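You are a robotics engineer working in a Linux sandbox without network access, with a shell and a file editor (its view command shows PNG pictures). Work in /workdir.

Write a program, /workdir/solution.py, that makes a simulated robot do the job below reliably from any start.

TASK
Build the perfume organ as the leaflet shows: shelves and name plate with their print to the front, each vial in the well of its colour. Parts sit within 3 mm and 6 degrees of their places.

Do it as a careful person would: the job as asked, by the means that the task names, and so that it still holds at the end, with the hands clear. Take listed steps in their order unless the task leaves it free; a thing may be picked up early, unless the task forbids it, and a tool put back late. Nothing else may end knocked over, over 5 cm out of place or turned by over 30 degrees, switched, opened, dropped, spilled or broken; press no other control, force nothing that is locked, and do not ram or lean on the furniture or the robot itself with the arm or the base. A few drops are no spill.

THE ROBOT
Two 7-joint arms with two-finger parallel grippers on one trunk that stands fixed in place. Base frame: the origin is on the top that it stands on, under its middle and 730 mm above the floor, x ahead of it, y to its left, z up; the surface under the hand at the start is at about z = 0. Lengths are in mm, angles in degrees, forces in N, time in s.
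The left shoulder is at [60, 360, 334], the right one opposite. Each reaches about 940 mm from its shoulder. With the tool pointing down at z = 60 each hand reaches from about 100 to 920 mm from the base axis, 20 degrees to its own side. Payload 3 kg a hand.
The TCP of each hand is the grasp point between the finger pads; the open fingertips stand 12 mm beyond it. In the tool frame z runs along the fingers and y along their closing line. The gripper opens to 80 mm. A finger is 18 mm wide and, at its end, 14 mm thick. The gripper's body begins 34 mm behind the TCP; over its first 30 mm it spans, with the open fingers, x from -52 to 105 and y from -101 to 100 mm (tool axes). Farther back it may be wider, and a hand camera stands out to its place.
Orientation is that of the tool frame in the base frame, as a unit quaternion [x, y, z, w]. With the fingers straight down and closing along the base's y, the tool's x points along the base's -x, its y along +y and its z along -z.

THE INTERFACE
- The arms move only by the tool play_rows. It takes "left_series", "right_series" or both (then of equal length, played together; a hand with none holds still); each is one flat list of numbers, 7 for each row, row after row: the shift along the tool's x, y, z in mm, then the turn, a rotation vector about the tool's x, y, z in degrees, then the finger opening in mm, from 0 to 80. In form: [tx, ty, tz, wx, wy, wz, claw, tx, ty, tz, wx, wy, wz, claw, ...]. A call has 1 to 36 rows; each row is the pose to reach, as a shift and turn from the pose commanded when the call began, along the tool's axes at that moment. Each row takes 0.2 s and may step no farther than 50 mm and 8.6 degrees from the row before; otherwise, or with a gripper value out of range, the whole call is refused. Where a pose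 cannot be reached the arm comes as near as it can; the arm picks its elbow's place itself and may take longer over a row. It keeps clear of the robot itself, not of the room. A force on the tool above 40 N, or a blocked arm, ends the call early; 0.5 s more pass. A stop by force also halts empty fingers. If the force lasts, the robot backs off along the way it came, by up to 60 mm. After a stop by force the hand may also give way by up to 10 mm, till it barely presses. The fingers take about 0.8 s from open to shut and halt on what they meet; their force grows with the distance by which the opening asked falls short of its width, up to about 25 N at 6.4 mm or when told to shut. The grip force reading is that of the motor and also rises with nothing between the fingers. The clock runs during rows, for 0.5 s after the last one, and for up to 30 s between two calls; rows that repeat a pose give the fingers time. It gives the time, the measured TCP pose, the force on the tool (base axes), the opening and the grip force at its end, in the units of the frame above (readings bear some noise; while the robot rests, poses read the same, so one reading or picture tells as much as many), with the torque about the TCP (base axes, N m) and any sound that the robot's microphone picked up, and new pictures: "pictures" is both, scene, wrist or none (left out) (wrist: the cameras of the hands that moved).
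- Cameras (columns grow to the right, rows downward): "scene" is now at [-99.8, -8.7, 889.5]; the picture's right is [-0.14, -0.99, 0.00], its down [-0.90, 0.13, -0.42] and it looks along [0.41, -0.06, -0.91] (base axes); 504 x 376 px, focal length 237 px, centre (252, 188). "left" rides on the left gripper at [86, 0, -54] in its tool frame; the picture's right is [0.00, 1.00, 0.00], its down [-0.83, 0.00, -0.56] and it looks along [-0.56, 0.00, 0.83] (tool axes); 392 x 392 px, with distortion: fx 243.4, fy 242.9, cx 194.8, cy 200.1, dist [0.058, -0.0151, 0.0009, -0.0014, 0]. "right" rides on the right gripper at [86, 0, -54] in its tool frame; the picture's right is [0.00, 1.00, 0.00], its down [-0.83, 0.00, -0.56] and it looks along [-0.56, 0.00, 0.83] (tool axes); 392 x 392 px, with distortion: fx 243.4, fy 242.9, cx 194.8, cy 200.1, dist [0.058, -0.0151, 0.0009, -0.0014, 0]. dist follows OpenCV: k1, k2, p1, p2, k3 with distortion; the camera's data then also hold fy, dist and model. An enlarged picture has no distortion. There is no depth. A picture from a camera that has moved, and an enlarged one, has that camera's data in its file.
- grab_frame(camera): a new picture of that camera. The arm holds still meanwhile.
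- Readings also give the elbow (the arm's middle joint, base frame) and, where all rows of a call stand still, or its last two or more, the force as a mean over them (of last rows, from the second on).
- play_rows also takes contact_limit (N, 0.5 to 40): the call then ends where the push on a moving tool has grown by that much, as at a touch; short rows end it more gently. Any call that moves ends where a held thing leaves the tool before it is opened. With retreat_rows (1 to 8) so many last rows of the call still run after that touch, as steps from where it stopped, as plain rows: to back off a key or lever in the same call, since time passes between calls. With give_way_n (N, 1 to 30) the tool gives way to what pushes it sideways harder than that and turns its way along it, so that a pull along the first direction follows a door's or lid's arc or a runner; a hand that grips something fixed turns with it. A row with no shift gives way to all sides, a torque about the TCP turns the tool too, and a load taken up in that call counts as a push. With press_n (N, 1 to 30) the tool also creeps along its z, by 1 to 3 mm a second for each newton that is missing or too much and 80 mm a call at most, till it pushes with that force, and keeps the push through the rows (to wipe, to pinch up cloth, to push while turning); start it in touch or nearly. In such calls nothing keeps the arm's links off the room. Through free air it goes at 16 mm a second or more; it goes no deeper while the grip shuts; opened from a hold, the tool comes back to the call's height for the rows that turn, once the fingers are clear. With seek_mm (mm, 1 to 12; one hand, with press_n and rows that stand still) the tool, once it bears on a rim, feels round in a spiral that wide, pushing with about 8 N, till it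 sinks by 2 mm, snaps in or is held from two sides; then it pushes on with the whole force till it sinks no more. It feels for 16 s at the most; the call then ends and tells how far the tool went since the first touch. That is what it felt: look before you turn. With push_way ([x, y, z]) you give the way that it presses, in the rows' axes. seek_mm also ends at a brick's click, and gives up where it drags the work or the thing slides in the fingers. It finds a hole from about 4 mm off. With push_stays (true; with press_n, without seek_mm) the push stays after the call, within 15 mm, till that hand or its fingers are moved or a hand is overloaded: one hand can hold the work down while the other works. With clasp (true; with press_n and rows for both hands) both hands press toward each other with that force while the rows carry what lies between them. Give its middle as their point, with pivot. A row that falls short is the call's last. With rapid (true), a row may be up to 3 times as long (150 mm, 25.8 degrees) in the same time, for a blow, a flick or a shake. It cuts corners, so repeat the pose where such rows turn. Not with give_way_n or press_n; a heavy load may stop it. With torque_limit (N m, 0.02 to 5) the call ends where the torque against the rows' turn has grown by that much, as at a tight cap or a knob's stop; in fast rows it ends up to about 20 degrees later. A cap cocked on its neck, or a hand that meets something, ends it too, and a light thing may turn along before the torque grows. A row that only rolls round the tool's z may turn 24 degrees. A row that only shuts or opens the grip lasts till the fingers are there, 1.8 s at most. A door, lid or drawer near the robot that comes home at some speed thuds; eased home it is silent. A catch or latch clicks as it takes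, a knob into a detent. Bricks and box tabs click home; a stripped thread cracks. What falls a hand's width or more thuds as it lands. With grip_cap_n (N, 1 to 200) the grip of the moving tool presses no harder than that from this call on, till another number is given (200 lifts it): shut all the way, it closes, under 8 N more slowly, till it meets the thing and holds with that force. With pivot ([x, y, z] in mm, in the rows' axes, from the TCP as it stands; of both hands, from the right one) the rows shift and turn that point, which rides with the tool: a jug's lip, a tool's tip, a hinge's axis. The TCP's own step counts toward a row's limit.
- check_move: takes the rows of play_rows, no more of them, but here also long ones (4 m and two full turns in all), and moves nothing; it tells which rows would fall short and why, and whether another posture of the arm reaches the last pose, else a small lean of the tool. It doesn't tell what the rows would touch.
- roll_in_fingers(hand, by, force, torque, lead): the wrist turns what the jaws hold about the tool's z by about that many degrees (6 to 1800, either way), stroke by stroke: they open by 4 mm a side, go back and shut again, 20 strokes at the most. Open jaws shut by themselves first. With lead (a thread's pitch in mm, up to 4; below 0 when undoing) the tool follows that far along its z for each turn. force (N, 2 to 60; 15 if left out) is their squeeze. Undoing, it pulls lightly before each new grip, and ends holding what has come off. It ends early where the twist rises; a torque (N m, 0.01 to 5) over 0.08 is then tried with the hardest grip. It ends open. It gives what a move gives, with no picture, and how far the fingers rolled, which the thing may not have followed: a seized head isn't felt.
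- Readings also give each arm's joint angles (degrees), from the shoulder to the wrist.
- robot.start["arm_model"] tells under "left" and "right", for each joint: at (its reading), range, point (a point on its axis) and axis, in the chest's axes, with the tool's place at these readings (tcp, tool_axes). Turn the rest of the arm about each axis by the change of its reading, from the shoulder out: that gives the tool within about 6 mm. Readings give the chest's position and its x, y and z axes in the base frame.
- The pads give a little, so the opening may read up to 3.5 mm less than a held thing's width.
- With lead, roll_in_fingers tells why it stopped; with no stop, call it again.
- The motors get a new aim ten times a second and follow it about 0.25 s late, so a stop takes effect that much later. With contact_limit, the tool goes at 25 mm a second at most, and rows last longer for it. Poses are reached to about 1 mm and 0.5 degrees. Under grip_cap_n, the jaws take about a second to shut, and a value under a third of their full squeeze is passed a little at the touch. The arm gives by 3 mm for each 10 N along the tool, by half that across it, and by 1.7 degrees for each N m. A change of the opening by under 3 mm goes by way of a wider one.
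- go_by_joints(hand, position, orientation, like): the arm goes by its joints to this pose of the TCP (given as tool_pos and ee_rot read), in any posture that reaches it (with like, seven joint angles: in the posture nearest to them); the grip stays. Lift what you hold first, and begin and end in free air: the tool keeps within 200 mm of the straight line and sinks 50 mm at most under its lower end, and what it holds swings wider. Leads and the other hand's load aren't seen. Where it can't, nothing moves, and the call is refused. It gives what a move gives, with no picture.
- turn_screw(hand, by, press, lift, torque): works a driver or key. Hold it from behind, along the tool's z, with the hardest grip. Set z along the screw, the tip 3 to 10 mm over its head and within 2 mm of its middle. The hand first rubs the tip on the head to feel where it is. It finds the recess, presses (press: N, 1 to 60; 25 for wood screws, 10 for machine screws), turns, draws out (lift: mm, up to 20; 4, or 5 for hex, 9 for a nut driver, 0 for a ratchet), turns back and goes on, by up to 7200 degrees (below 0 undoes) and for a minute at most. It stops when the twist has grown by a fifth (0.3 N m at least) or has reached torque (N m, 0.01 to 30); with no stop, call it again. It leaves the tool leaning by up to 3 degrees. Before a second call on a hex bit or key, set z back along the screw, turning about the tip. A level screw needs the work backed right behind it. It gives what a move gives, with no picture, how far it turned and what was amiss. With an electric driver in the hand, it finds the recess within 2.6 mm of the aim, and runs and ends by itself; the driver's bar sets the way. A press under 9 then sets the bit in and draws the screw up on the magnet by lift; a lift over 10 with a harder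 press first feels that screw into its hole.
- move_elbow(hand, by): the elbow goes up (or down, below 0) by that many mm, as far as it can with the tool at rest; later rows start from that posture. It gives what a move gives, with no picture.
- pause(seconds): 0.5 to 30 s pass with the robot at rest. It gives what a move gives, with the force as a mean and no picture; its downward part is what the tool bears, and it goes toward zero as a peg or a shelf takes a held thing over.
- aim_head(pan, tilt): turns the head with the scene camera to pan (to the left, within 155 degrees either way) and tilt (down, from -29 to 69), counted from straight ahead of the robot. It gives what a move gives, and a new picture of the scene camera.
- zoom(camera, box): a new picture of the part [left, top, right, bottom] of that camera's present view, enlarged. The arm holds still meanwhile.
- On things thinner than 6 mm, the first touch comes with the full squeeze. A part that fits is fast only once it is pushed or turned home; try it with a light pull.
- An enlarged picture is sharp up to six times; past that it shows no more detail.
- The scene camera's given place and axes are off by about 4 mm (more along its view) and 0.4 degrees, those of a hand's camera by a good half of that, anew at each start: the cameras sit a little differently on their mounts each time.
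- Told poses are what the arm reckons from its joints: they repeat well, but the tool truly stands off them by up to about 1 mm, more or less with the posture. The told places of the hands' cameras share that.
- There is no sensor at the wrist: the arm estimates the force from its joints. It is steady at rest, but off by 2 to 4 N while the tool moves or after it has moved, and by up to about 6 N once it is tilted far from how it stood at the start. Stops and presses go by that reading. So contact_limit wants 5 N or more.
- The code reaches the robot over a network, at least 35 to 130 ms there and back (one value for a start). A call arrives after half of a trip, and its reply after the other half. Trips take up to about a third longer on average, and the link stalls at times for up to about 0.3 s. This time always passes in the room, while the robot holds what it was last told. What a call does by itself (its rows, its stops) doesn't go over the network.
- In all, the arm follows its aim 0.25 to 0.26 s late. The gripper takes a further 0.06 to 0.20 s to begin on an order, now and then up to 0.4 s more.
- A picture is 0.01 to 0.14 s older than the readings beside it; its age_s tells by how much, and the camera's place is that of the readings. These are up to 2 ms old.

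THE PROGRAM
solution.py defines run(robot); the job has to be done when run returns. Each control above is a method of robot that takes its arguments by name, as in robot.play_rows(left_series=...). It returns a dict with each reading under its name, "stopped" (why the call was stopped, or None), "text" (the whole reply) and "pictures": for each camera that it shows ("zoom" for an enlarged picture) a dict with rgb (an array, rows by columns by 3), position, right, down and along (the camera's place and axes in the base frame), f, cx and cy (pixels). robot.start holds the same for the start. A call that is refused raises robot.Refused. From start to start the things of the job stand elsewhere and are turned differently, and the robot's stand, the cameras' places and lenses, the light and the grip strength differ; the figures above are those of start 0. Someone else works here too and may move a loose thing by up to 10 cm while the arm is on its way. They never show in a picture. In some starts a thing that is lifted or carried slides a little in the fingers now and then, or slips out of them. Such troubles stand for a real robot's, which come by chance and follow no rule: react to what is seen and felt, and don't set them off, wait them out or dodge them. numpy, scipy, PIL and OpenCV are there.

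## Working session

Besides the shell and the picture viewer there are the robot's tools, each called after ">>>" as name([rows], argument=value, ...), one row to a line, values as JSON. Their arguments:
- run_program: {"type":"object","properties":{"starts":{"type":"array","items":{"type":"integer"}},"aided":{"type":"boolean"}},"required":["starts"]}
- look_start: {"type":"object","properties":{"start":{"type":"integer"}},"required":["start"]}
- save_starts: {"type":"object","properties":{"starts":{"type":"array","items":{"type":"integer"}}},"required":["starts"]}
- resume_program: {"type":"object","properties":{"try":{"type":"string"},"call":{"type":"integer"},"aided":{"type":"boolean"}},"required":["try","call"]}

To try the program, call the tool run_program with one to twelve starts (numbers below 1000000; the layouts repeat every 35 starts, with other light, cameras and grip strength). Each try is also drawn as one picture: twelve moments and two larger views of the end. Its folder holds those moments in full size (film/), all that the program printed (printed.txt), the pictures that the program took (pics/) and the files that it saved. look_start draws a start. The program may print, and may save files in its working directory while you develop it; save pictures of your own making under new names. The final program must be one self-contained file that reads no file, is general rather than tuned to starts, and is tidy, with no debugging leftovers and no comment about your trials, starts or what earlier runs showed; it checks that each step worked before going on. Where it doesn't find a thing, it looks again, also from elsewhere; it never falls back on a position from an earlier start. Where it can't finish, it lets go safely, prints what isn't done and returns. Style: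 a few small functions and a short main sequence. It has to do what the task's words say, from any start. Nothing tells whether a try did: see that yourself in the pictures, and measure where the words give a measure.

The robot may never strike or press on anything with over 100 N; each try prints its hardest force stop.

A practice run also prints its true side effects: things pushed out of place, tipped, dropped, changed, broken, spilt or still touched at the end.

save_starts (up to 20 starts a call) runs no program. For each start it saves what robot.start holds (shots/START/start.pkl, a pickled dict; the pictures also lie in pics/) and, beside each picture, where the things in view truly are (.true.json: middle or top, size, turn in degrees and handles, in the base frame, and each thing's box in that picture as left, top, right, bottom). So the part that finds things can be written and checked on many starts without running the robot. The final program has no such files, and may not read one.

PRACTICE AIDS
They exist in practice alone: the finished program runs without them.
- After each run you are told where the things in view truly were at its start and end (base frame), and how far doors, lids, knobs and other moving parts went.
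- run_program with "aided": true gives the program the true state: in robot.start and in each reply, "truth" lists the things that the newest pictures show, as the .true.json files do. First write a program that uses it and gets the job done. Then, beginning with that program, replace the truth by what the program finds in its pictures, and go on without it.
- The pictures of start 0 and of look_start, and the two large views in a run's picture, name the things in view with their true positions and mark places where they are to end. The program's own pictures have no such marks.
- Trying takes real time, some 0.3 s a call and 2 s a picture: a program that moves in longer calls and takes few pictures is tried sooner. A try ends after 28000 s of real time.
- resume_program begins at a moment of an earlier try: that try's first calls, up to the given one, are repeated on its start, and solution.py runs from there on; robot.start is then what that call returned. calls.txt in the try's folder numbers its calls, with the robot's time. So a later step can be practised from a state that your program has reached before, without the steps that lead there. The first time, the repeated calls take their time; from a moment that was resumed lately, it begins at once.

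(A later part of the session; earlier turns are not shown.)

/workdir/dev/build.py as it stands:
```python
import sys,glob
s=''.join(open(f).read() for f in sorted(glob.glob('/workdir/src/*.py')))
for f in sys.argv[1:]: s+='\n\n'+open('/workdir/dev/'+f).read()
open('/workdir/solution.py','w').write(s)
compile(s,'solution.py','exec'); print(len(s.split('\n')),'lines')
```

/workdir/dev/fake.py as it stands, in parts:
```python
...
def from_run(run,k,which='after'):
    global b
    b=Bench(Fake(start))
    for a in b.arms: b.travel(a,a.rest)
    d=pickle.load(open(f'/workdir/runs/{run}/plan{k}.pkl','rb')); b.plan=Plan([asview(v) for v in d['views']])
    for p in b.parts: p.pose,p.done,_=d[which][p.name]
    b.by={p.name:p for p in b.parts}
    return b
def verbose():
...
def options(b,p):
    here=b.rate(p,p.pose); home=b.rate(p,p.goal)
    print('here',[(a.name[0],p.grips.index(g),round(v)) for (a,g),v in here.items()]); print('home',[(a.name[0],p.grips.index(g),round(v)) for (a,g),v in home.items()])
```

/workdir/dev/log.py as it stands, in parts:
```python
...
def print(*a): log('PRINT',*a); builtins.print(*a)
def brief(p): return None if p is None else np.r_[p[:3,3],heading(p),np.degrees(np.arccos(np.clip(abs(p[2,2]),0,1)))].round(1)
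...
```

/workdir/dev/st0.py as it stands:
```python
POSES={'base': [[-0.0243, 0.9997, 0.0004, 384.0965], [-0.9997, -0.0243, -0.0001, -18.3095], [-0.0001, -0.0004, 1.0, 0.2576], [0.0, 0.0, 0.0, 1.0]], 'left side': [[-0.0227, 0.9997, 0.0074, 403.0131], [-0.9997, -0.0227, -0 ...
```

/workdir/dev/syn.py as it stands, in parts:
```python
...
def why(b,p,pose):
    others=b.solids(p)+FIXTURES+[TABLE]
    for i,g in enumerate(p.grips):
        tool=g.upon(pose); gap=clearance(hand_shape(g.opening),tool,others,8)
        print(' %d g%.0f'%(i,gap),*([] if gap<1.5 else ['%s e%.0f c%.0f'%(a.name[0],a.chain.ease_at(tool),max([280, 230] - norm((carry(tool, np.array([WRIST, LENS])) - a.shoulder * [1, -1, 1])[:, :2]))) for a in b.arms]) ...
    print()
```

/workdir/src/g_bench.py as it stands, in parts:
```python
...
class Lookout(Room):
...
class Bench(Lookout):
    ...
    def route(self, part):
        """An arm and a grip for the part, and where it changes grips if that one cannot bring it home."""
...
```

```bash
cd /workdir/dev; cat syn.py; cat > t47.py <<'E'
from syn import *
import fake
b=from_run('039_start12',4,'after'); p=b.by['teal shelf']; print(brief(p.pose))
Lookout.look_down=lambda s:None
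why(b,p,p.pose); options(b,p)
verbose()
try: r=b.route(p); print(r[0].name,p.grips.index(r[1]),r[2])
except Trouble as e: print(e)
E
python3 t47.py 2>&1 | cut -c1-260 | head -60; python3 -c "
import cv2; im=cv2.imread('/workdir/runs/039_start12/plan4.jpg'); cv2.imwrite('m.png',cv2.resize(im[100:560,300:800],None,fx=2,fy=2))"
```

```text
from fake import *
import json,fake
def layout(s):
    t=json.load(open(glob.glob(f'/workdir/shots/{s}/**/*scene*.true.json',recursive=True)[0])); return t if isinstance(t,list) else t.get('things',t)
class Geo:
    def __init__(s,trays): s.trays=trays
    def bare(s,p,z=0):
        if z:
            ok=np.zeros(len(p),bool)
            for sh,po in s.trays[:1]: ok|=sh.distance(carry(inv(po),p*[1,1,0]+[0,0,6]))<-3
            for sh,po in s.trays[2:]: ok&=sh.distance(carry(inv(po),p*[1,1,0]+[0,0,15]))>3
            return (ok&(p[:,0]<470)&~((abs(p[:,1])>420)&(p[:,0]<330))).mean()>.99
        ok=(p[:,0]>40)&(p[:,0]<np.where(abs(p[:,1])<260,535,640))&(abs(p[:,1])<470)&~((abs(p[:,1])>420)&(p[:,0]<330))
        for sh,po in s.trays: ok&=sh.distance(carry(inv(po),p*[1,1,0]+[0,0,1]))>3
        return ok.mean()>.96
def reaches(arm,poses):
    o=arm.shoulder*[1,-1,1]
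    for p in poses:
        w,l=carry(p,np.array([WRIST,LENS]))
        if norm((w-o)[:2])<222 or norm((l-o)[:2])<170: return False
    return True
Arm.reaches=reaches
def look_down(b): b.call_up(None); b.plan=Geo(b.plan.trays[:2]+[q.solid for q in b.parts if q is b.base or 'shelf' in q.name])
Lookout.look_down=look_down
def make(seed):
    r=np.random.default_rng(seed)
    while 1:
        L,R=layout(r.integers(20)),layout(r.integers(20)); P={}
        for t in L:
            if 'shelf' in t['name']: P[NAMES[t['name'].split()[0]]+' shelf']=true_pose(t)
            if 'plate' in t['name']: P['name plate']=true_pose(t)
        sides=[true_pose(t) for t in R if 'side' in t['name']]
        for t in R:
            if 'vial' in t['name']: P[t['name'].split()[0]+' vial']=true_pose(t)
        if len(sides)<2 or len(P)<13: continue
        P['left side'],P['right side']=sides
        trays=[(Shape([(-128,128,-138,138,0,12)]),level(P['name plate'])@shift(y=-107,z=-4)),(Shape([(-128,128,-128,128,0,12)]),level(P['white vial'])@shift(45,0,-9))]
        P['base']=shift(r.uniform(200,430),r.uniform(-45,30))@turn(z=90*r.integers(4)+r.uniform(-22,22))
        sol=trays+[(KIT[n].shape,p) for n,p in P.items() if n!='base']+FIXTURES
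        if clearance(KIT['base'].shape,P['base'],sol)>10: return P,trays
def syn(seed,upto,base=None):
    P,trays=make(seed); b=fake.b=Bench(Fake(start)); fake.out=[]
    for a in b.arms: b.travel(a,a.rest)
    for p in b.parts: p.pose=P[p.name]
    if base: b.base.pose[0,3]=base
    b.by={p.name:p for p in b.parts}
    for p in b.parts[1:]:
        if p.name==upto: break
        p.pose=p.seat; p.done=True
    b.plan=Geo(trays+[p.solid for p in b.parts if p is b.base or 'shelf' in p.name]); return b,b.by[upto]
def why(b,p,pose):
    others=b.solids(p)+FIXTURES+[TABLE]
    for i,g in enumerate(p.grips):
        tool=g.upon(pose); gap=clearance(hand_shape(g.opening),tool,others,8)
        print(' %d g%.0f'%(i,gap),*([] if gap<1.5 else ['%s e%.0f c%.0f'%(a.name[0],a.chain.ease_at(tool),max([280, 230] - norm((carry(tool, np.array([WRIST, LENS])) - a.shoulder * [1, -1, 1])[:, :2]))) for a in b.arms]),end=';')
    print()
[302.08 -34.35  23.97  90.5  168.54  -0.02]
 0 g-25; 1 g-25; 2 g-25; 3 g-25; 4 g-44; 5 g-45; 6 g-42; 7 g-46; 8 g-43; 9 g-44; 10 g-42; 11 g-45; 12 g-43; 13 g-46; 14 g-42; 15 g-43; 16 g-45; 17 g-46; 18 g-45; 19 g-42; 20 g-45; 21 g-43; 22 g-45; 23 g-46; 24 g-44; 25 g-45; 26 g-43; 27 g-30; 28 g-44; 29 g-44;
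here []
home [('l', 0, 24), ('l', 2, 24), ('r', 0, 24), ('r', 2, 24)]
no hand can bring the teal shelf to its place
```

View /workdir/dev/m.png

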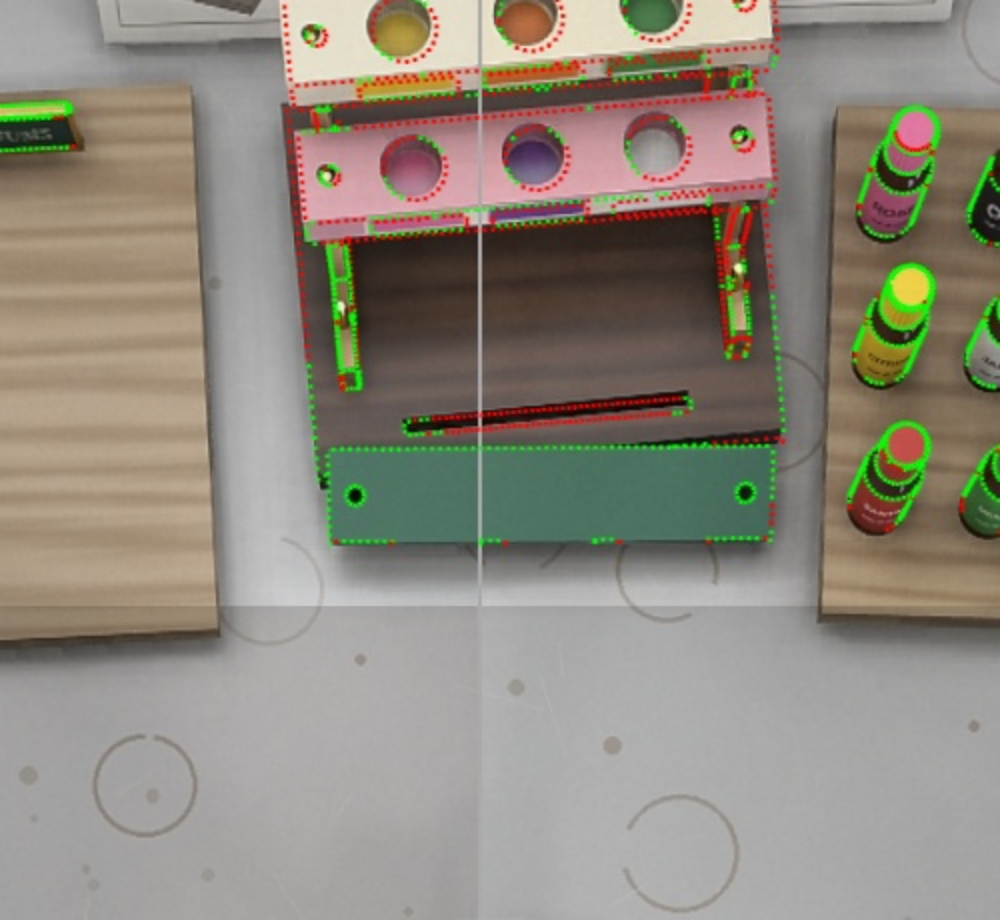

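```bash
cd /workdir; python3 dev/build.py log.py
```

```text
1462 lines
```

>>> run_program(starts=[8,11,18,54,36,37,38,44,48,47])

```text
start 8: the program ran to its end; ended at 1107 s after 856 calls; force stops 0; side effects: none; picture: runs/040_start8/film.png
truly, at the start (base frame, mm): organ base middle [317.0, -22.0, 8.0], turned -167.0 degrees; stepped side middle [336.0, -366.0, 52.0], turned -98.0 degrees; stepped side middle [329.0, -412.0, 52.0], turned -98.0 degrees; green organ shelf middle [335.0, 215.0, 20.0], turned 90.0 degrees; black essence vial middle [422.0, -275.0, 43.0], turned -98.0 degrees; red essence vial middle [288.0, -199.0, 43.0], turned -98.0 degrees; blue essence vial middle [343.0, -319.0, 43.0], turned -98.0 degrees; pink organ shelf middle [430.0, 226.0, 20.0], turned -85.0 degrees; pink essence vial middle [430.0, -220.0, 43.0], turned -98.0 degrees; purple essence vial middle [271.0, -308.0, 43.0], turned -98.0 degrees; white essence vial middle [351.0, -264.0, 43.0], turned -98.0 degrees; cream organ shelf middle [207.0, 236.0, 8.0], turned -91.0 degrees; yellow essence vial middle [359.0, -210.0, 43.0], turned -98.0 degrees; orange essence vial middle [414.0, -329.0, 43.0], turned -98.0 degrees; green essence vial middle [280.0, -254.0, 43.0], turned -98.0 degrees; name plate middle [488.0, 265.0, 21.0], turned -90.0 degrees
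truly, at the end (base frame, mm): organ base middle [318.0, -22.0, 8.0], turned -167.0 degrees; stepped side middle [414.0, -16.0, 54.0], turned -167.0 degrees; stepped side middle [229.0, -60.0, 54.0], turned -167.0 degrees; green organ shelf middle [311.0, 4.0, 40.0], turned -167.0 degrees; black essence vial middle [366.0, 17.0, 72.0], turned -166.0 degrees; red essence vial middle [311.0, 4.0, 72.0], turned -166.0 degrees; blue essence vial middle [256.0, -9.0, 72.0], turned -167.0 degrees; pink organ shelf middle [321.0, -38.0, 68.0], turned -167.0 degrees; pink essence vial middle [376.0, -25.0, 100.0], turned -166.0 degrees; purple essence vial middle [321.0, -38.0, 100.0], turned -167.0 degrees; white essence vial middle [266.0, -51.0, 100.0], turned -166.0 degrees; cream organ shelf middle [331.0, -80.0, 96.0], turned -167.0 degrees; yellow essence vial middle [385.0, -68.0, 128.0], turned -166.0 degrees; orange essence vial middle [331.0, -80.0, 128.0], turned -166.0 degrees; green essence vial middle [276.0, -94.0, 128.0], turned -166.0 degrees; name plate middle [301.0, 48.0, 24.0], turned -167.0 degrees
not done: []

start 11: the program ran to its end; ended at 1062 s after 793 calls; force stops 0; side effects: none; picture: runs/040_start11/film.png
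truly, at the start (base frame, mm): organ base middle [313.0, 2.0, 8.0], turned 1.0 degrees; stepped side middle [367.0, -338.0, 52.0], turned -87.0 degrees; stepped side middle [370.0, -384.0, 52.0], turned -87.0 degrees; green organ shelf middle [342.0, 257.0, 20.0], turned -94.0 degrees; black essence vial middle [434.0, -232.0, 43.0], turned -87.0 degrees; red essence vial middle [287.0, -184.0, 43.0], turned -87.0 degrees; blue essence vial middle [365.0, -290.0, 43.0], turned -87.0 degrees; pink organ shelf middle [412.0, 253.0, 20.0], turned -94.0 degrees; pink essence vial middle [431.0, -177.0, 43.0], turned -87.0 degrees; purple essence vial middle [293.0, -294.0, 43.0], turned -87.0 degrees; white essence vial middle [362.0, -235.0, 43.0], turned -87.0 degrees; cream organ shelf middle [218.0, 342.0, 17.0], turned -140.0 degrees; yellow essence vial middle [359.0, -180.0, 43.0], turned -87.0 degrees; orange essence vial middle [437.0, -287.0, 43.0], turned -87.0 degrees; green essence vial middle [290.0, -239.0, 43.0], turned -87.0 degrees; name plate middle [482.0, 248.0, 21.0], turned -94.0 degrees
truly, at the end (base frame, mm): organ base middle [313.0, 1.0, 8.0], turned 1.0 degrees; stepped side middle [408.0, 20.0, 54.0], turned 2.0 degrees; stepped side middle [218.0, 15.0, 54.0], turned 1.0 degrees; green organ shelf middle [314.0, -27.0, 40.0], turned 2.0 degrees; black essence vial middle [259.0, -28.0, 72.0], turned -4.0 degrees; red essence vial middle [315.0, -27.0, 72.0], turned 1.0 degrees; blue essence vial middle [371.0, -24.0, 72.0], turned 4.0 degrees; pink organ shelf middle [313.0, 17.0, 68.0], turned 2.0 degrees; pink essence vial middle [257.0, 15.0, 100.0], turned 1.0 degrees; purple essence vial middle [313.0, 16.0, 100.0], turned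 2.0 degrees; white essence vial middle [369.0, 18.0, 100.0], turned -5.0 degrees; cream organ shelf middle [312.0, 61.0, 96.0], turned 2.0 degrees; yellow essence vial middle [256.0, 60.0, 128.0], turned -6.0 degrees; orange essence vial middle [313.0, 61.0, 128.0], turned -7.0 degrees; green essence vial middle [369.0, 62.0, 128.0], turned 1.0 degrees; name plate middle [315.0, -70.0, 24.0], turned 2.0 degrees
stopped in row 15 (left hand): the held thing left the tool; the commanded pose is now the measured one
not done: []

start 18: the program ran to its end; ended at 1136 s after 811 calls; force stops 0; side effects: none; picture: runs/040_start18/film.png
truly, at the start (base frame, mm): organ base middle [327.0, 9.0, 8.0], turned 84.0 degrees; stepped side middle [388.0, -335.0, 52.0], turned -92.0 degrees; stepped side middle [387.0, -381.0, 52.0], turned -92.0 degrees; green organ shelf middle [342.0, 284.0, 20.0], turned -90.0 degrees; black essence vial middle [463.0, -234.0, 43.0], turned -92.0 degrees; red essence vial middle [321.0, -175.0, 43.0], turned -92.0 degrees; blue essence vial middle [390.0, -287.0, 43.0], turned -92.0 degrees; pink organ shelf middle [417.0, 342.0, 20.0], turned -89.0 degrees; pink essence vial middle [465.0, -179.0, 43.0], turned -92.0 degrees; purple essence vial middle [318.0, -285.0, 43.0], turned -92.0 degrees; white essence vial middle [391.0, -232.0, 43.0], turned -92.0 degrees; cream organ shelf middle [216.0, 310.0, 18.0], turned -49.0 degrees; yellow essence vial middle [393.0, -177.0, 43.0], turned -92.0 degrees; orange essence vial middle [462.0, -289.0, 43.0], turned -92.0 degrees; green essence vial middle [319.0, -230.0, 43.0], turned -92.0 degrees; name plate middle [482.0, 283.0, 21.0], turned -90.0 degrees
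truly, at the end (base frame, mm): organ base middle [327.0, 9.0, 8.0], turned 84.0 degrees; stepped side middle [322.0, 105.0, 54.0], turned 84.0 degrees; stepped side middle [301.0, -84.0, 54.0], turned 84.0 degrees; green organ shelf middle [355.0, 7.0, 40.0], turned 84.0 degrees; black essence vial middle [349.0, -49.0, 72.0], turned 84.0 degrees; red essence vial middle [355.0, 7.0, 72.0], turned 84.0 degrees; blue essence vial middle [361.0, 62.0, 72.0], turned 84.0 degrees; pink organ shelf middle [312.0, 11.0, 68.0], turned 84.0 degrees; pink essence vial middle [306.0, -44.0, 100.0], turned 84.0 degrees; purple essence vial middle [312.0, 11.0, 100.0], turned 84.0 degrees; white essence vial middle [318.0, 68.0, 100.0], turned 84.0 degrees; cream organ shelf middle [267.0, 16.0, 96.0], turned 84.0 degrees; yellow essence vial middle [261.0, -39.0, 128.0], turned 84.0 degrees; orange essence vial middle [267.0, 17.0, 128.0], turned 84.0 degrees; green essence vial middle [273.0, 72.0, 128.0], turned 84.0 degrees; name plate middle [399.0, 2.0, 24.0], turned 84.0 degrees
the right arm falls short
the right arm falls short
not done: []

start 54: the program ran to its end; ended at 941 s after 747 calls; force stops 0; side effects: none; picture: runs/040_start54/film.png
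truly, at the start (base frame, mm): organ base middle [405.0, -9.0, 8.0], turned -92.0 degrees; stepped side middle [326.0, -356.0, 52.0], turned -109.0 degrees; stepped side middle [311.0, -400.0, 52.0], turned -109.0 degrees; green organ shelf middle [318.0, 297.0, 20.0], turned -90.0 degrees; black essence vial middle [427.0, -282.0, 43.0], turned -109.0 degrees; red essence vial middle [309.0, -184.0, 43.0], turned -109.0 degrees; blue essence vial middle [341.0, -311.0, 43.0], turned -109.0 degrees; pink organ shelf middle [419.0, 275.0, 20.0], turned 82.0 degrees; pink essence vial middle [445.0, -230.0, 43.0], turned -109.0 degrees; purple essence vial middle [273.0, -288.0, 43.0], turned -109.0 degrees; white essence vial middle [359.0, -259.0, 43.0], turned -109.0 degrees; cream organ shelf middle [206.0, 197.0, 8.0], turned 89.0 degrees; yellow essence vial middle [377.0, -207.0, 43.0], turned -109.0 degrees; orange essence vial middle [409.0, -334.0, 43.0], turned -109.0 degrees; green essence vial middle [291.0, -236.0, 43.0], turned -109.0 degrees; name plate middle [489.0, 264.0, 21.0], turned -90.0 degrees
truly, at the end (base frame, mm): organ base middle [405.0, -9.0, 8.0], turned -92.0 degrees; stepped side middle [424.0, 86.0, 54.0], turned -92.0 degrees; stepped side middle [417.0, -105.0, 54.0], turned -92.0 degrees; green organ shelf middle [376.0, -8.0, 40.0], turned -92.0 degrees; black essence vial middle [379.0, 47.0, 72.0], turned -92.0 degrees; red essence vial middle [376.0, -9.0, 72.0], turned -87.0 degrees; blue essence vial middle [374.0, -65.0, 72.0], turned -92.0 degrees; pink organ shelf middle [421.0, -10.0, 68.0], turned -92.0 degrees; pink essence vial middle [424.0, 46.0, 100.0], turned -92.0 degrees; purple essence vial middle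 [422.0, -10.0, 100.0], turned -88.0 degrees; white essence vial middle [419.0, -66.0, 100.0], turned -92.0 degrees; cream organ shelf middle [465.0, -11.0, 96.0], turned -92.0 degrees; yellow essence vial middle [467.0, 44.0, 128.0], turned -92.0 degrees; orange essence vial middle [465.0, -12.0, 128.0], turned -92.0 degrees; green essence vial middle [463.0, -67.0, 128.0], turned -92.0 degrees; name plate middle [333.0, -6.0, 24.0], turned -92.0 degrees
stopped in row 7 (right hand): the held thing left the tool; the commanded pose is now the measured one
not done: []

start 36: the program ran to its end; ended at 933 s after 794 calls; force stops 0; side effects: none; picture: runs/040_start36/film.png
truly, at the start (base frame, mm): organ base middle [375.0, -14.0, 8.0], turned -91.0 degrees; stepped side middle [364.0, -360.0, 52.0], turned -88.0 degrees; stepped side middle [366.0, -406.0, 52.0], turned -88.0 degrees; green organ shelf middle [346.0, 284.0, 20.0], turned -88.0 degrees; black essence vial middle [432.0, -254.0, 43.0], turned -88.0 degrees; red essence vial middle [286.0, -205.0, 43.0], turned -88.0 degrees; blue essence vial middle [362.0, -312.0, 43.0], turned -88.0 degrees; pink organ shelf middle [415.0, 287.0, 20.0], turned -88.0 degrees; pink essence vial middle [430.0, -199.0, 43.0], turned -88.0 degrees; purple essence vial middle [290.0, -315.0, 43.0], turned -88.0 degrees; white essence vial middle [360.0, -257.0, 43.0], turned -88.0 degrees; cream organ shelf middle [246.0, 306.0, 20.0], turned 92.0 degrees; yellow essence vial middle [358.0, -202.0, 43.0], turned -88.0 degrees; orange essence vial middle [434.0, -309.0, 43.0], turned -88.0 degrees; green essence vial middle [288.0, -260.0, 43.0], turned -88.0 degrees; name plate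 middle [485.0, 290.0, 21.0], turned -88.0 degrees
truly, at the end (base frame, mm): organ base middle [375.0, -14.0, 8.0], turned -91.0 degrees; stepped side middle [390.0, -109.0, 54.0], turned -91.0 degrees; stepped side middle [392.0, 81.0, 54.0], turned -91.0 degrees; green organ shelf middle [347.0, -14.0, 40.0], turned -91.0 degrees; black essence vial middle [348.0, 42.0, 72.0], turned -91.0 degrees; red essence vial middle [348.0, -14.0, 72.0], turned -91.0 degrees; blue essence vial middle [347.0, -70.0, 72.0], turned -91.0 degrees; pink organ shelf middle [391.0, -15.0, 68.0], turned -91.0 degrees; pink essence vial middle [392.0, 41.0, 100.0], turned -91.0 degrees; purple essence vial middle [391.0, -15.0, 100.0], turned -91.0 degrees; white essence vial middle [391.0, -70.0, 100.0], turned -91.0 degrees; cream organ shelf middle [435.0, -15.0, 96.0], turned -91.0 degrees; yellow essence vial middle [437.0, 41.0, 128.0], turned -92.0 degrees; orange essence vial middle [435.0, -15.0, 128.0], turned -91.0 degrees; green essence vial middle [434.0, -71.0, 128.0], turned -92.0 degrees; name plate middle [303.0, -13.0, 24.0], turned -91.0 degrees
the name plate lies badly in the hand
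not done: []

start 37: the program ran to its end; ended at 242 s after 77 calls; force stops 0; side effects: none; picture: runs/040_start37/film.png
truly, at the start (base frame, mm): organ base middle [390.0, -15.0, 8.0], turned -89.0 degrees; stepped side middle [370.0, -364.0, 52.0], turned -84.0 degrees; stepped side middle [375.0, -410.0, 52.0], turned -84.0 degrees; green organ shelf middle [348.0, 265.0, 20.0], turned -90.0 degrees; black essence vial middle [430.0, -254.0, 43.0], turned -84.0 degrees; red essence vial middle [281.0, -214.0, 43.0], turned -84.0 degrees; blue essence vial middle [365.0, -316.0, 43.0], turned -84.0 degrees; pink organ shelf middle [418.0, 265.0, 20.0], turned -90.0 degrees; pink essence vial middle [425.0, -199.0, 43.0], turned -84.0 degrees; purple essence vial middle [293.0, -324.0, 43.0], turned -84.0 degrees; white essence vial middle [359.0, -261.0, 43.0], turned -84.0 degrees; cream organ shelf middle [180.0, 84.0, 8.0], turned 75.0 degrees; yellow essence vial middle [353.0, -207.0, 43.0], turned -84.0 degrees; orange essence vial middle [436.0, -309.0, 43.0], turned -84.0 degrees; green essence vial middle [287.0, -269.0, 43.0], turned -84.0 degrees; name plate middle [488.0, 265.0, 21.0], turned -90.0 degrees
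truly, at the end (base frame, mm): organ base middle [390.0, -15.0, 8.0], turned -89.0 degrees; stepped side middle [370.0, -364.0, 52.0], turned -84.0 degrees; stepped side middle [375.0, -410.0, 52.0], turned -84.0 degrees; green organ shelf middle [348.0, 265.0, 20.0], turned -90.0 degrees; black essence vial middle [430.0, -254.0, 43.0], turned -84.0 degrees; red essence vial middle [281.0, -214.0, 43.0], turned -84.0 degrees; blue essence vial middle [365.0, -316.0, 43.0], turned -84.0 degrees; pink organ shelf middle [418.0, 265.0, 20.0], turned -90.0 degrees; pink essence vial middle [425.0, -199.0, 43.0], turned -84.0 degrees; purple essence vial middle [293.0, -324.0, 43.0], turned -84.0 degrees; white essence vial middle [359.0, -261.0, 43.0], turned -84.0 degrees; cream organ shelf middle [180.0, 84.0, 8.0], turned 75.0 degrees; yellow essence vial middle [353.0, -207.0, 43.0], turned -84.0 degrees; orange essence vial middle [436.0, -309.0, 43.0], turned -84.0 degrees; green essence vial middle [287.0, -269.0, 43.0], turned -84.0 degrees; name plate middle [488.0, 265.0, 21.0], turned -90.0 degrees
no hand can bring the left side to its place
no hand can bring the left side to its place
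no hand can bring the left side to its place
no hand can bring the left side to its place
no hand can bring the left side to its place
no hand can bring the left side to its place
not done: ['left side', 'right side', 'cream shelf', 'rose shelf', 'teal shelf', 'yellow vial', 'orange vial', 'green vial', 'pink vial', 'purple vial', 'white vial', 'black vial', 'red vial', 'blue vial', 'name plate']

start 38: the program ran to its end; ended at 873 s after 697 calls; force stops 0; side effects: none; picture: runs/040_start38/film.png
truly, at the start (base frame, mm): organ base middle [339.0, -41.0, 8.0], turned 1.0 degrees; stepped side middle [355.0, -356.0, 52.0], turned -92.0 degrees; stepped side middle [353.0, -402.0, 52.0], turned -92.0 degrees; green organ shelf middle [348.0, 265.0, 20.0], turned -90.0 degrees; black essence vial middle [431.0, -256.0, 43.0], turned -92.0 degrees; red essence vial middle [290.0, -195.0, 43.0], turned -92.0 degrees; blue essence vial middle [357.0, -308.0, 43.0], turned -92.0 degrees; pink organ shelf middle [418.0, 265.0, 20.0], turned -90.0 degrees; pink essence vial middle [433.0, -201.0, 43.0], turned -92.0 degrees; purple essence vial middle [285.0, -305.0, 43.0], turned -92.0 degrees; white essence vial middle [359.0, -253.0, 43.0], turned -92.0 degrees; cream organ shelf middle [214.0, 185.0, 16.0], turned -68.0 degrees; yellow essence vial middle [361.0, -198.0, 43.0], turned -92.0 degrees; orange essence vial middle [429.0, -311.0, 43.0], turned -92.0 degrees; green essence vial middle [287.0, -250.0, 43.0], turned -92.0 degrees; name plate middle [488.0, 265.0, 21.0], turned -90.0 degrees
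truly, at the end (base frame, mm): organ base middle [339.0, -41.0, 8.0], turned 1.0 degrees; stepped side middle [243.0, -27.0, 54.0], turned 1.0 degrees; green organ shelf middle [338.0, -69.0, 40.0], turned 1.0 degrees; black essence vial middle [282.0, -70.0, 72.0], turned 1.0 degrees; red essence vial middle [338.0, -69.0, 72.0], turned 1.0 degrees; blue essence vial middle [394.0, -69.0, 72.0], turned 1.0 degrees; pink organ shelf middle [338.0, -26.0, 68.0], turned 1.0 degrees; pink essence vial middle [283.0, -27.0, 100.0], turned 0.0 degrees; purple essence vial middle [338.0, -26.0, 100.0], turned 1.0 degrees; white essence vial middle [394.0, -26.0, 100.0], turned 1.0 degrees; cream organ shelf middle [338.0, 19.0, 96.0], turned 1.0 degrees; yellow essence vial middle [282.0, 18.0, 128.0], turned 1.0 degrees; orange essence vial middle [337.0, 18.0, 128.0], turned 1.0 degrees; green essence vial middle [394.0, 19.0, 128.0], turned 1.0 degrees; name plate middle [339.0, -113.0, 24.0], turned 1.0 degrees; label roll middle [-30.0, 820.0, 195.0], turned 90.0 degrees
not done: []

start 44: the program ran to its end; ended at 360 s after 145 calls; force stops 0; side effects: none; picture: runs/040_start44/film.png
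truly, at the start (base frame, mm): organ base middle [380.0, -10.0, 8.0], turned -90.0 degrees; stepped side middle [355.0, -340.0, 52.0], turned -95.0 degrees; stepped side middle [351.0, -386.0, 52.0], turned -95.0 degrees; green organ shelf middle [303.0, 230.0, 20.0], turned 98.0 degrees; black essence vial middle [436.0, -244.0, 43.0], turned -95.0 degrees; red essence vial middle [298.0, -176.0, 43.0], turned -95.0 degrees; blue essence vial middle [359.0, -292.0, 43.0], turned -95.0 degrees; pink organ shelf middle [406.0, 289.0, 20.0], turned 76.0 degrees; pink essence vial middle [441.0, -189.0, 43.0], turned -95.0 degrees; purple essence vial middle [288.0, -286.0, 43.0], turned -95.0 degrees; white essence vial middle [364.0, -237.0, 43.0], turned -95.0 degrees; cream organ shelf middle [207.0, 128.0, 8.0], turned -84.0 degrees; yellow essence vial middle [369.0, -183.0, 43.0], turned -95.0 degrees; orange essence vial middle [431.0, -299.0, 43.0], turned -95.0 degrees; green essence vial middle [293.0, -231.0, 43.0], turned -95.0 degrees; name plate middle [486.0, 264.0, 21.0], turned -91.0 degrees
truly, at the end (base frame, mm): organ base middle [380.0, -10.0, 8.0], turned -90.0 degrees; stepped side middle [355.0, -340.0, 52.0], turned -95.0 degrees; stepped side middle [351.0, -386.0, 52.0], turned -95.0 degrees; green organ shelf middle [303.0, 230.0, 20.0], turned 98.0 degrees; black essence vial middle [436.0, -244.0, 43.0], turned -95.0 degrees; red essence vial middle [298.0, -176.0, 43.0], turned -95.0 degrees; blue essence vial middle [359.0, -292.0, 43.0], turned -95.0 degrees; pink organ shelf middle [406.0, 289.0, 20.0], turned 76.0 degrees; pink essence vial middle [441.0, -189.0, 43.0], turned -95.0 degrees; purple essence vial middle [288.0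, -286.0, 43.0], turned -95.0 degrees; white essence vial middle [364.0, -237.0, 43.0], turned -95.0 degrees; cream organ shelf middle [207.0, 128.0, 8.0], turned -84.0 degrees; yellow essence vial middle [369.0, -183.0, 43.0], turned -95.0 degrees; orange essence vial middle [431.0, -299.0, 43.0], turned -95.0 degrees; green essence vial middle [293.0, -231.0, 43.0], turned -95.0 degrees; name plate middle [486.0, 264.0, 21.0], turned -91.0 degrees
no hand can bring the left side to its place
no hand can bring the left side to its place
no hand can bring the left side to its place
no hand can bring the left side to its place
no hand can bring the left side to its place
no hand can bring the left side to its place
not done: ['left side', 'right side', 'cream shelf', 'rose shelf', 'teal shelf', 'yellow vial', 'orange vial', 'green vial', 'pink vial', 'purple vial', 'white vial', 'black vial', 'red vial', 'blue vial', 'name plate']

start 48: the program ran to its end; ended at 871 s after 714 calls; force stops 0; side effects: none; picture: runs/040_start48/film.png
truly, at the start (base frame, mm): organ base middle [407.0, 0.0, 8.0], turned -94.0 degrees; stepped side middle [337.0, -336.0, 52.0], turned -96.0 degrees; stepped side middle [333.0, -382.0, 52.0], turned -96.0 degrees; green organ shelf middle [348.0, 265.0, 20.0], turned -90.0 degrees; black essence vial middle [420.0, -241.0, 43.0], turned -96.0 degrees; red essence vial middle [282.0, -171.0, 43.0], turned -96.0 degrees; blue essence vial middle [342.0, -288.0, 43.0], turned -96.0 degrees; pink organ shelf middle [408.0, 264.0, 20.0], turned 90.0 degrees; pink essence vial middle [425.0, -186.0, 43.0], turned -96.0 degrees; purple essence vial middle [271.0, -281.0, 43.0], turned -96.0 degrees; white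 essence vial middle [348.0, -234.0, 43.0], turned -96.0 degrees; cream organ shelf middle [202.0, 21.0, 8.0], turned -96.0 degrees; yellow essence vial middle [353.0, -179.0, 43.0], turned -96.0 degrees; orange essence vial middle [414.0, -296.0, 43.0], turned -96.0 degrees; green essence vial middle [276.0, -226.0, 43.0], turned -96.0 degrees; name plate middle [488.0, 265.0, 21.0], turned -90.0 degrees
truly, at the end (base frame, mm): organ base middle [407.0, 0.0, 8.0], turned -94.0 degrees; stepped side middle [416.0, -96.0, 54.0], turned -94.0 degrees; stepped side middle [430.0, 93.0, 54.0], turned -94.0 degrees; green organ shelf middle [380.0, 2.0, 40.0], turned -94.0 degrees; black essence vial middle [384.0, 58.0, 72.0], turned -94.0 degrees; red essence vial middle [380.0, 2.0, 72.0], turned -94.0 degrees; blue essence vial middle [375.0, -54.0, 72.0], turned -94.0 degrees; pink organ shelf middle [424.0, -2.0, 68.0], turned -94.0 degrees; pink essence vial middle [428.0, 53.0, 100.0], turned -94.0 degrees; purple essence vial middle [423.0, -3.0, 100.0], turned -94.0 degrees; white essence vial middle [420.0, -59.0, 100.0], turned -87.0 degrees; cream organ shelf middle [467.0, -5.0, 96.0], turned -94.0 degrees; yellow essence vial middle [472.0, 50.0, 128.0], turned -94.0 degrees; orange essence vial middle [467.0, -5.0, 128.0], turned -94.0 degrees; green essence vial middle [462.0, -61.0, 128.0], turned -94.0 degrees; name plate middle [335.0, 5.0, 24.0], turned -94.0 degrees
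not done: []

start 47: the program ran to its end; ended at 944 s after 736 calls; force stops 0; side effects: none; picture: runs/040_start47/film.png
truly, at the start (base frame, mm): organ base middle [416.0, -28.0, 8.0], turned -85.0 degrees; stepped side middle [363.0, -357.0, 52.0], turned -92.0 degrees; stepped side middle [361.0, -403.0, 52.0], turned -92.0 degrees; green organ shelf middle [338.0, 258.0, 20.0], turned -88.0 degrees; black essence vial middle [439.0, -257.0, 43.0], turned -92.0 degrees; red essence vial middle [297.0, -197.0, 43.0], turned -92.0 degrees; blue essence vial middle [365.0, -309.0, 43.0], turned -92.0 degrees; pink organ shelf middle [408.0, 261.0, 20.0], turned -88.0 degrees; pink essence vial middle [441.0, -202.0, 43.0], turned -92.0 degrees; purple essence vial middle [293.0, -307.0, 43.0], turned -92.0 degrees; white essence vial middle [367.0, -254.0, 43.0], turned -92.0 degrees; cream organ shelf middle [206.0, 327.0, 16.0], turned -67.0 degrees; yellow essence vial middle [369.0, -199.0, 43.0], turned -92.0 degrees; orange essence vial middle [437.0, -312.0, 43.0], turned -92.0 degrees; green essence vial middle [295.0, -252.0, 43.0], turned -92.0 degrees; name plate middle [477.0, 264.0, 21.0], turned -88.0 degrees
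truly, at the end (base frame, mm): organ base middle [416.0, -28.0, 8.0], turned -85.0 degrees; stepped side middle [441.0, -121.0, 54.0], turned -85.0 degrees; stepped side middle [423.0, 68.0, 54.0], turned -85.0 degrees; green organ shelf middle [388.0, -31.0, 40.0], turned -85.0 degrees; black essence vial middle [383.0, 25.0, 72.0], turned -85.0 degrees; red essence vial middle [389.0, -31.0, 72.0], turned -85.0 degrees; blue essence vial middle [394.0, -86.0, 72.0], turned -84.0 degrees; pink organ shelf middle [432.0, -27.0, 68.0], turned -85.0 degrees; pink essence vial middle [426.0, 28.0, 100.0], turned -85.0 degrees; purple essence vial middle [431.0, -27.0, 100.0], turned -85.0 degrees; white essence vial middle [438.0, -83.0, 100.0], turned -85.0 degrees; cream organ shelf middle [476.0, -22.0, 96.0], turned -84.0 degrees; yellow essence vial middle [470.0, 33.0, 128.0], turned -85.0 degrees; orange essence vial middle [476.0, -22.0, 128.0], turned -84.0 degrees; green essence vial middle [481.0, -79.0, 128.0], turned -85.0 degrees; name plate middle [344.0, -34.0, 24.0], turned -85.0 degrees
not done: []
```

```bash
cd /workdir; head -48 runs/040_start37/log.txt | cut -c1-220; echo; head -60 runs/040_start44/log.txt | cut -c1-220
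```

```text
   8    7 #3     l 25  [220.6, 799.9, 420.2] gap 80.1 F [-1.3, -0.2, 0.6]  err [ 0.6 -0.1  0.2]  [-33, -20, -32, 123, -11, 74, -1]
  10    8 #4     l 2  [220.6, 799.8, 420.2] gap 69.9 F [-0.9, -0.7, 0.5]  err [ 0.3 -0.2  0.1]  
  19   15 #10     r 17  [219.3, -800.2, 420.2] gap 80.1 F [1.8, 1.6, -0.2]  err [-0.7 -0.2  0.2]  [-33, -20, -32, 123, -11, 74, -1]
  21   16 #11     r 2  [219.6, -800.1, 420.2] gap 69.9 F [1.5, 1.5, -0.4]  err [-0.1  0.   0.1]  
  25   18 #15 survey 1
 158   18 #19   seen base [392.1 -13.2  -1.2 -89.3   0. ] True
 158   18 #19   seen left side [ 370.9 -360.6    3.6  -84.2    0.3] False
 158   18 #19   seen right side [ 366.1 -357.4   11.6  -84.4    0.7] False
 158   18 #19   seen cream shelf [178.8  84.3   6.6  74.4   3.7] False
 158   18 #19   seen rose shelf [421.7 268.1   7.3 -89.6   0.5] False
 158   18 #19   seen teal shelf [350.5 267.    9.3 -89.8   0.2] False
 158   18 #19   seen yellow vial [ 355.7 -204.7    8.   -90.     0.4] False
 158   18 #19   seen orange vial [ 439.  -305.9    7.7  -90.     0.6] False
 158   18 #19   seen green vial [ 290.2 -266.7    7.8  -90.     0.7] False
 158   18 #19   seen pink vial [ 427.3 -197.1    7.8  -90.     0.4] False
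 158   18 #19   seen purple vial [ 296.2 -321.1    7.9  -90.     0.9] False
 158   18 #19   seen white vial [ 361.2 -259.2    8.1  -90.     0.3] False
 158   18 #19   seen black vial [ 429.7 -250.     7.8  -90.     2.6] False
 158   18 #19   seen red vial [ 284.  -212.     7.8  -90.     0.3] False
 158   18 #19   seen blue vial [ 367.4 -313.6    7.8  -90.     0.6] False
 158   18 #19   seen name plate [487.9 266.3   3.9 -90.8   1.7] False
 158   18 #19 install left side
 158   18 #19 route left side
 182   18 #21   -> right [  0.    33.    75.   -15.69  15.69  89.  ] 
 191   58 #24     r 14  [400.0, -322.3, 163.2] gap 24.3 F [0.8, -1.9, 0.3]  err [-0.5 -0.  -0.2]  [32, -7, -26, 152, -4, 55, -177]
 195   61 #28     r 3  [407.6, -392.1, 163.8] gap 24.3 F [-1.0, 0.5, 0.5]  err [-0.  -0.2  0.3]  
 199   62 #30   fit 1 left side 0.92 d [ 3.9  -1.49 -0.11  0.28 -0.3   0.01] at [ 369.8 -364.6    3.5  -84.1    0.4]
 199   62 #30 route left side
 210   71 #33     r 14  [219.9, -800.0, 420.2] gap 24.3 F [1.0, 0.4, -1.3]  err [-0.1  0.   0.2]  [-34, -20, -32, 123, -11, 74, -1]
 220   71 #37 PRINT no hand can bring the left side to its place
 220   71 #37 survey 2
 271   71 #41 install left side
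 271   71 #41 route left side
 296   71 #45 PRINT no hand can bring the left side to its place
 296   71 #45 survey 3
 335   71 #49 install left side
 335   71 #49 route left side
 362   71 #53 PRINT no hand can bring the left side to its place
 362   71 #53 survey 4
 427   71 #57 install left side
 427   71 #57 route left side
 456   71 #61 PRINT no hand can bring the left side to its place
 456   71 #61 survey 5
 539   71 #65 install left side
 539   71 #65 route left side
 562   71 #69 PRINT no hand can bring the left side to its place
 562   71 #69 survey 6
 629   71 #73 install left side

   9    7 #3     l 23  [219.7, 799.8, 420.3] gap 80.0 F [-0.8, -0.6, -2.0]  err [-0.3 -0.2  0.3]  [-28, -21, -36, 123, -13, 75, 1]
  11    8 #4     l 2  [219.8, 799.7, 420.3] gap 69.9 F [-1.3, 0.2, -0.6]  err [-0.1 -0.2  0.2]  
  21   16 #10     r 20  [221.0, -800.1, 420.2] gap 80.0 F [-0.2, 1.2, -0.1]  err [ 1.  -0.1  0.2]  [-29, -21, -36, 123, -12, 74, 0]
  24   18 #11     r 2  [219.9, -800.4, 420.1] gap 69.9 F [0.3, 0.3, -0.1]  err [-0.6 -0.3  0. ]  
  30   20 #15 survey 1
 136   20 #19   seen base [371.4 -16.2   2.2 -89.8   0. ] True
 136   20 #19   seen left side [ 345.8 -394.7    4.2  -95.2    0.6] False
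 137   20 #19   seen right side [ 349.8 -348.4    4.1  -95.1    0.5] False
 137   20 #19   seen cream shelf [195.8 120.4   6.5 -84.9   2.8] False
 137   20 #19   seen rose shelf [399.5 284.8   7.2  76.7   0.4] False
 137   20 #19   seen teal shelf [295.5 225.1   8.7  98.6   0.9] False
 137   20 #19   seen yellow vial [ 363.6 -190.2    8.   -90.     0.9] False
 137   20 #19   seen orange vial [ 426.6 -306.6    8.1  -90.     0.4] False
 137   20 #19   seen green vial [ 287.5 -239.     7.8  -90.     0.3] False
 137   20 #19   seen pink vial [ 435.8 -196.5    8.1  -90.     0.7] False
 137   20 #19   seen purple vial [ 283.  -294.2    7.8  -90.     0.2] False
 137   20 #19   seen white vial [ 359.1 -245.6    7.9  -90.     0.9] False
 137   20 #19   seen black vial [ 429.8 -250.9    8.6  -90.     1.5] False
 137   20 #19   seen red vial [ 292.3 -183.7    7.9  -90.     0.4] False
 137   20 #19   seen blue vial [ 354.6 -300.3    8.1  -90.     0.3] False
 137   20 #19   seen name plate [476.4 258.6   3.  -90.9   1.6] False
 137   20 #19 install left side
 137   20 #19 route left side
 167   20 #21   -> right [  0.    33.    75.   -15.69  15.69  89.  ] 
 177   60 #24     r 12  [383.5, -362.1, 163.6] gap 23.9 F [1.9, 2.7, -0.6]  err [ 1.1  0.1 -0. ]  [40, -12, -42, 155, -8, 55, -169]
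 180   63 #28     r 3  [376.6, -432.1, 164.0] gap 23.9 F [1.1, 1.5, -1.4]  err [ 0.5 -0.2 -0.3]  
 186   64 #30   fit 1 left side 0.88 d [-10.13   4.64  -0.18   0.44   0.83   0.07] at [ 351.3 -385.     3.8  -95.1    0.3]
 186   64 #30 route left side
 197   73 #33     r 12  [220.2, -799.3, 419.7] gap 23.9 F [1.5, 0.6, -0.3]  err [ 0.2  0.7 -0.3]  [-31, -20, -34, 123, -12, 74, 0]
 217   73 #37 PRINT no hand can bring the left side to its place
 217   73 #37 survey 2
 264   73 #41   NOTE left side [ 349.8 -348.4    4.1  -95.1    0.5] False
 264   73 #41 install left side
 264   73 #41 route left side
 289   73 #43   -> right [  0.    33.    75.   -15.69 -15.69 -89.  ] 
 293  112 #45     r 17  [379.6, -385.6, 164.1] gap 23.9 F [2.6, 0.6, -0.7]  err [-0.4  0.1 -0.1]  [0, -10, -5, 156, -2, 55, 2]
 297  115 #49     r 3  [385.9, -316.2, 163.3] gap 23.9 F [0.9, 1.2, -0.1]  err [-0.3 -0.3 -0.4]  
 300  116 #51   fit 2 left side 0.92 d [-8.49  4.25  0.65  0.19  0.09 -0.05] at [ 354.8 -340.3    4.7  -95.1    0.3]
 300  116 #51 route left side
 308  121 #53     r 19  [220.7, -801.0, 420.1] gap 23.9 F [0.4, 0.6, 0.0]  err [ 0.7 -1.   0.1]  [-30, -21, -35, 123, -12, 74, 0]
 318  121 #57 PRINT no hand can bring the left side to its place
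 318  121 #57 survey 3
 365  121 #61   NOTE left side [ 349.9 -348.5    4.1  -95.1    0.5] False
 365  121 #61 install left side
 365  121 #61 route left side
 390  121 #63   -> left [ 0. 33. 75. -0. -0. 90.] 
 401  167 #66     l 18  [386.6, -315.5, 163.5] gap 23.9 F [0.8, 1.3, -0.2]  err [ 0.4  0.4 -0.2]  [54, 48, 15, 72, -12, 61, -115]
 407  170 #70     l 2  [382.9, -350.8, 164.0] gap 23.9 F [0.0, 1.6, -0.2]  err [-0.2 -0.  -0. ]  
 411  171 #72   fit 3 left side 0.85 d [-8.83  4.01 -1.24  0.34  0.59 -0.09] at [ 354.7 -340.     2.8  -95.2    0.2]
 411  171 #72 route left side
 424  184 #75     l 19  [219.4, 798.7, 420.3] gap 23.9 F [0.3, -0.5, -2.0]  err [-0.6 -1.3  0.3]  [-27, -22, -37, 124, -13, 74, 1]
 431  184 #79 PRINT no hand can bring the left side to its place
 431  184 #79 survey 4
 497  184 #83   NOTE left side [ 349.8 -348.4    4.1  -95.1    0.5] False
 497  184 #83 install left side
 497  184 #83 route left side
 517  184 #85   -> left [  0.  33.  75.  -0.   0. -90.] 
 530  231 #88     l 13  [384.7, -316.2, 164.3] gap 23.9 F [-0.5, 1.1, -1.1]  err [-1.5 -0.3  0.6]  [50, 49, 21, 73, -18, 61, 67]
 534  234 #92     l 2  [382.8, -350.8, 164.3] gap 23.9 F [-2.1, 1.5, -1.0]  err [-0.2 -0.   0.3]  
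 537  235 #94   fit 4 left side 0.95 d [-8.59  3.96 -0.61 -0.09  0.46 -0.1 ] at [ 354.5 -340.2    3.4  -95.2    0.3]
```

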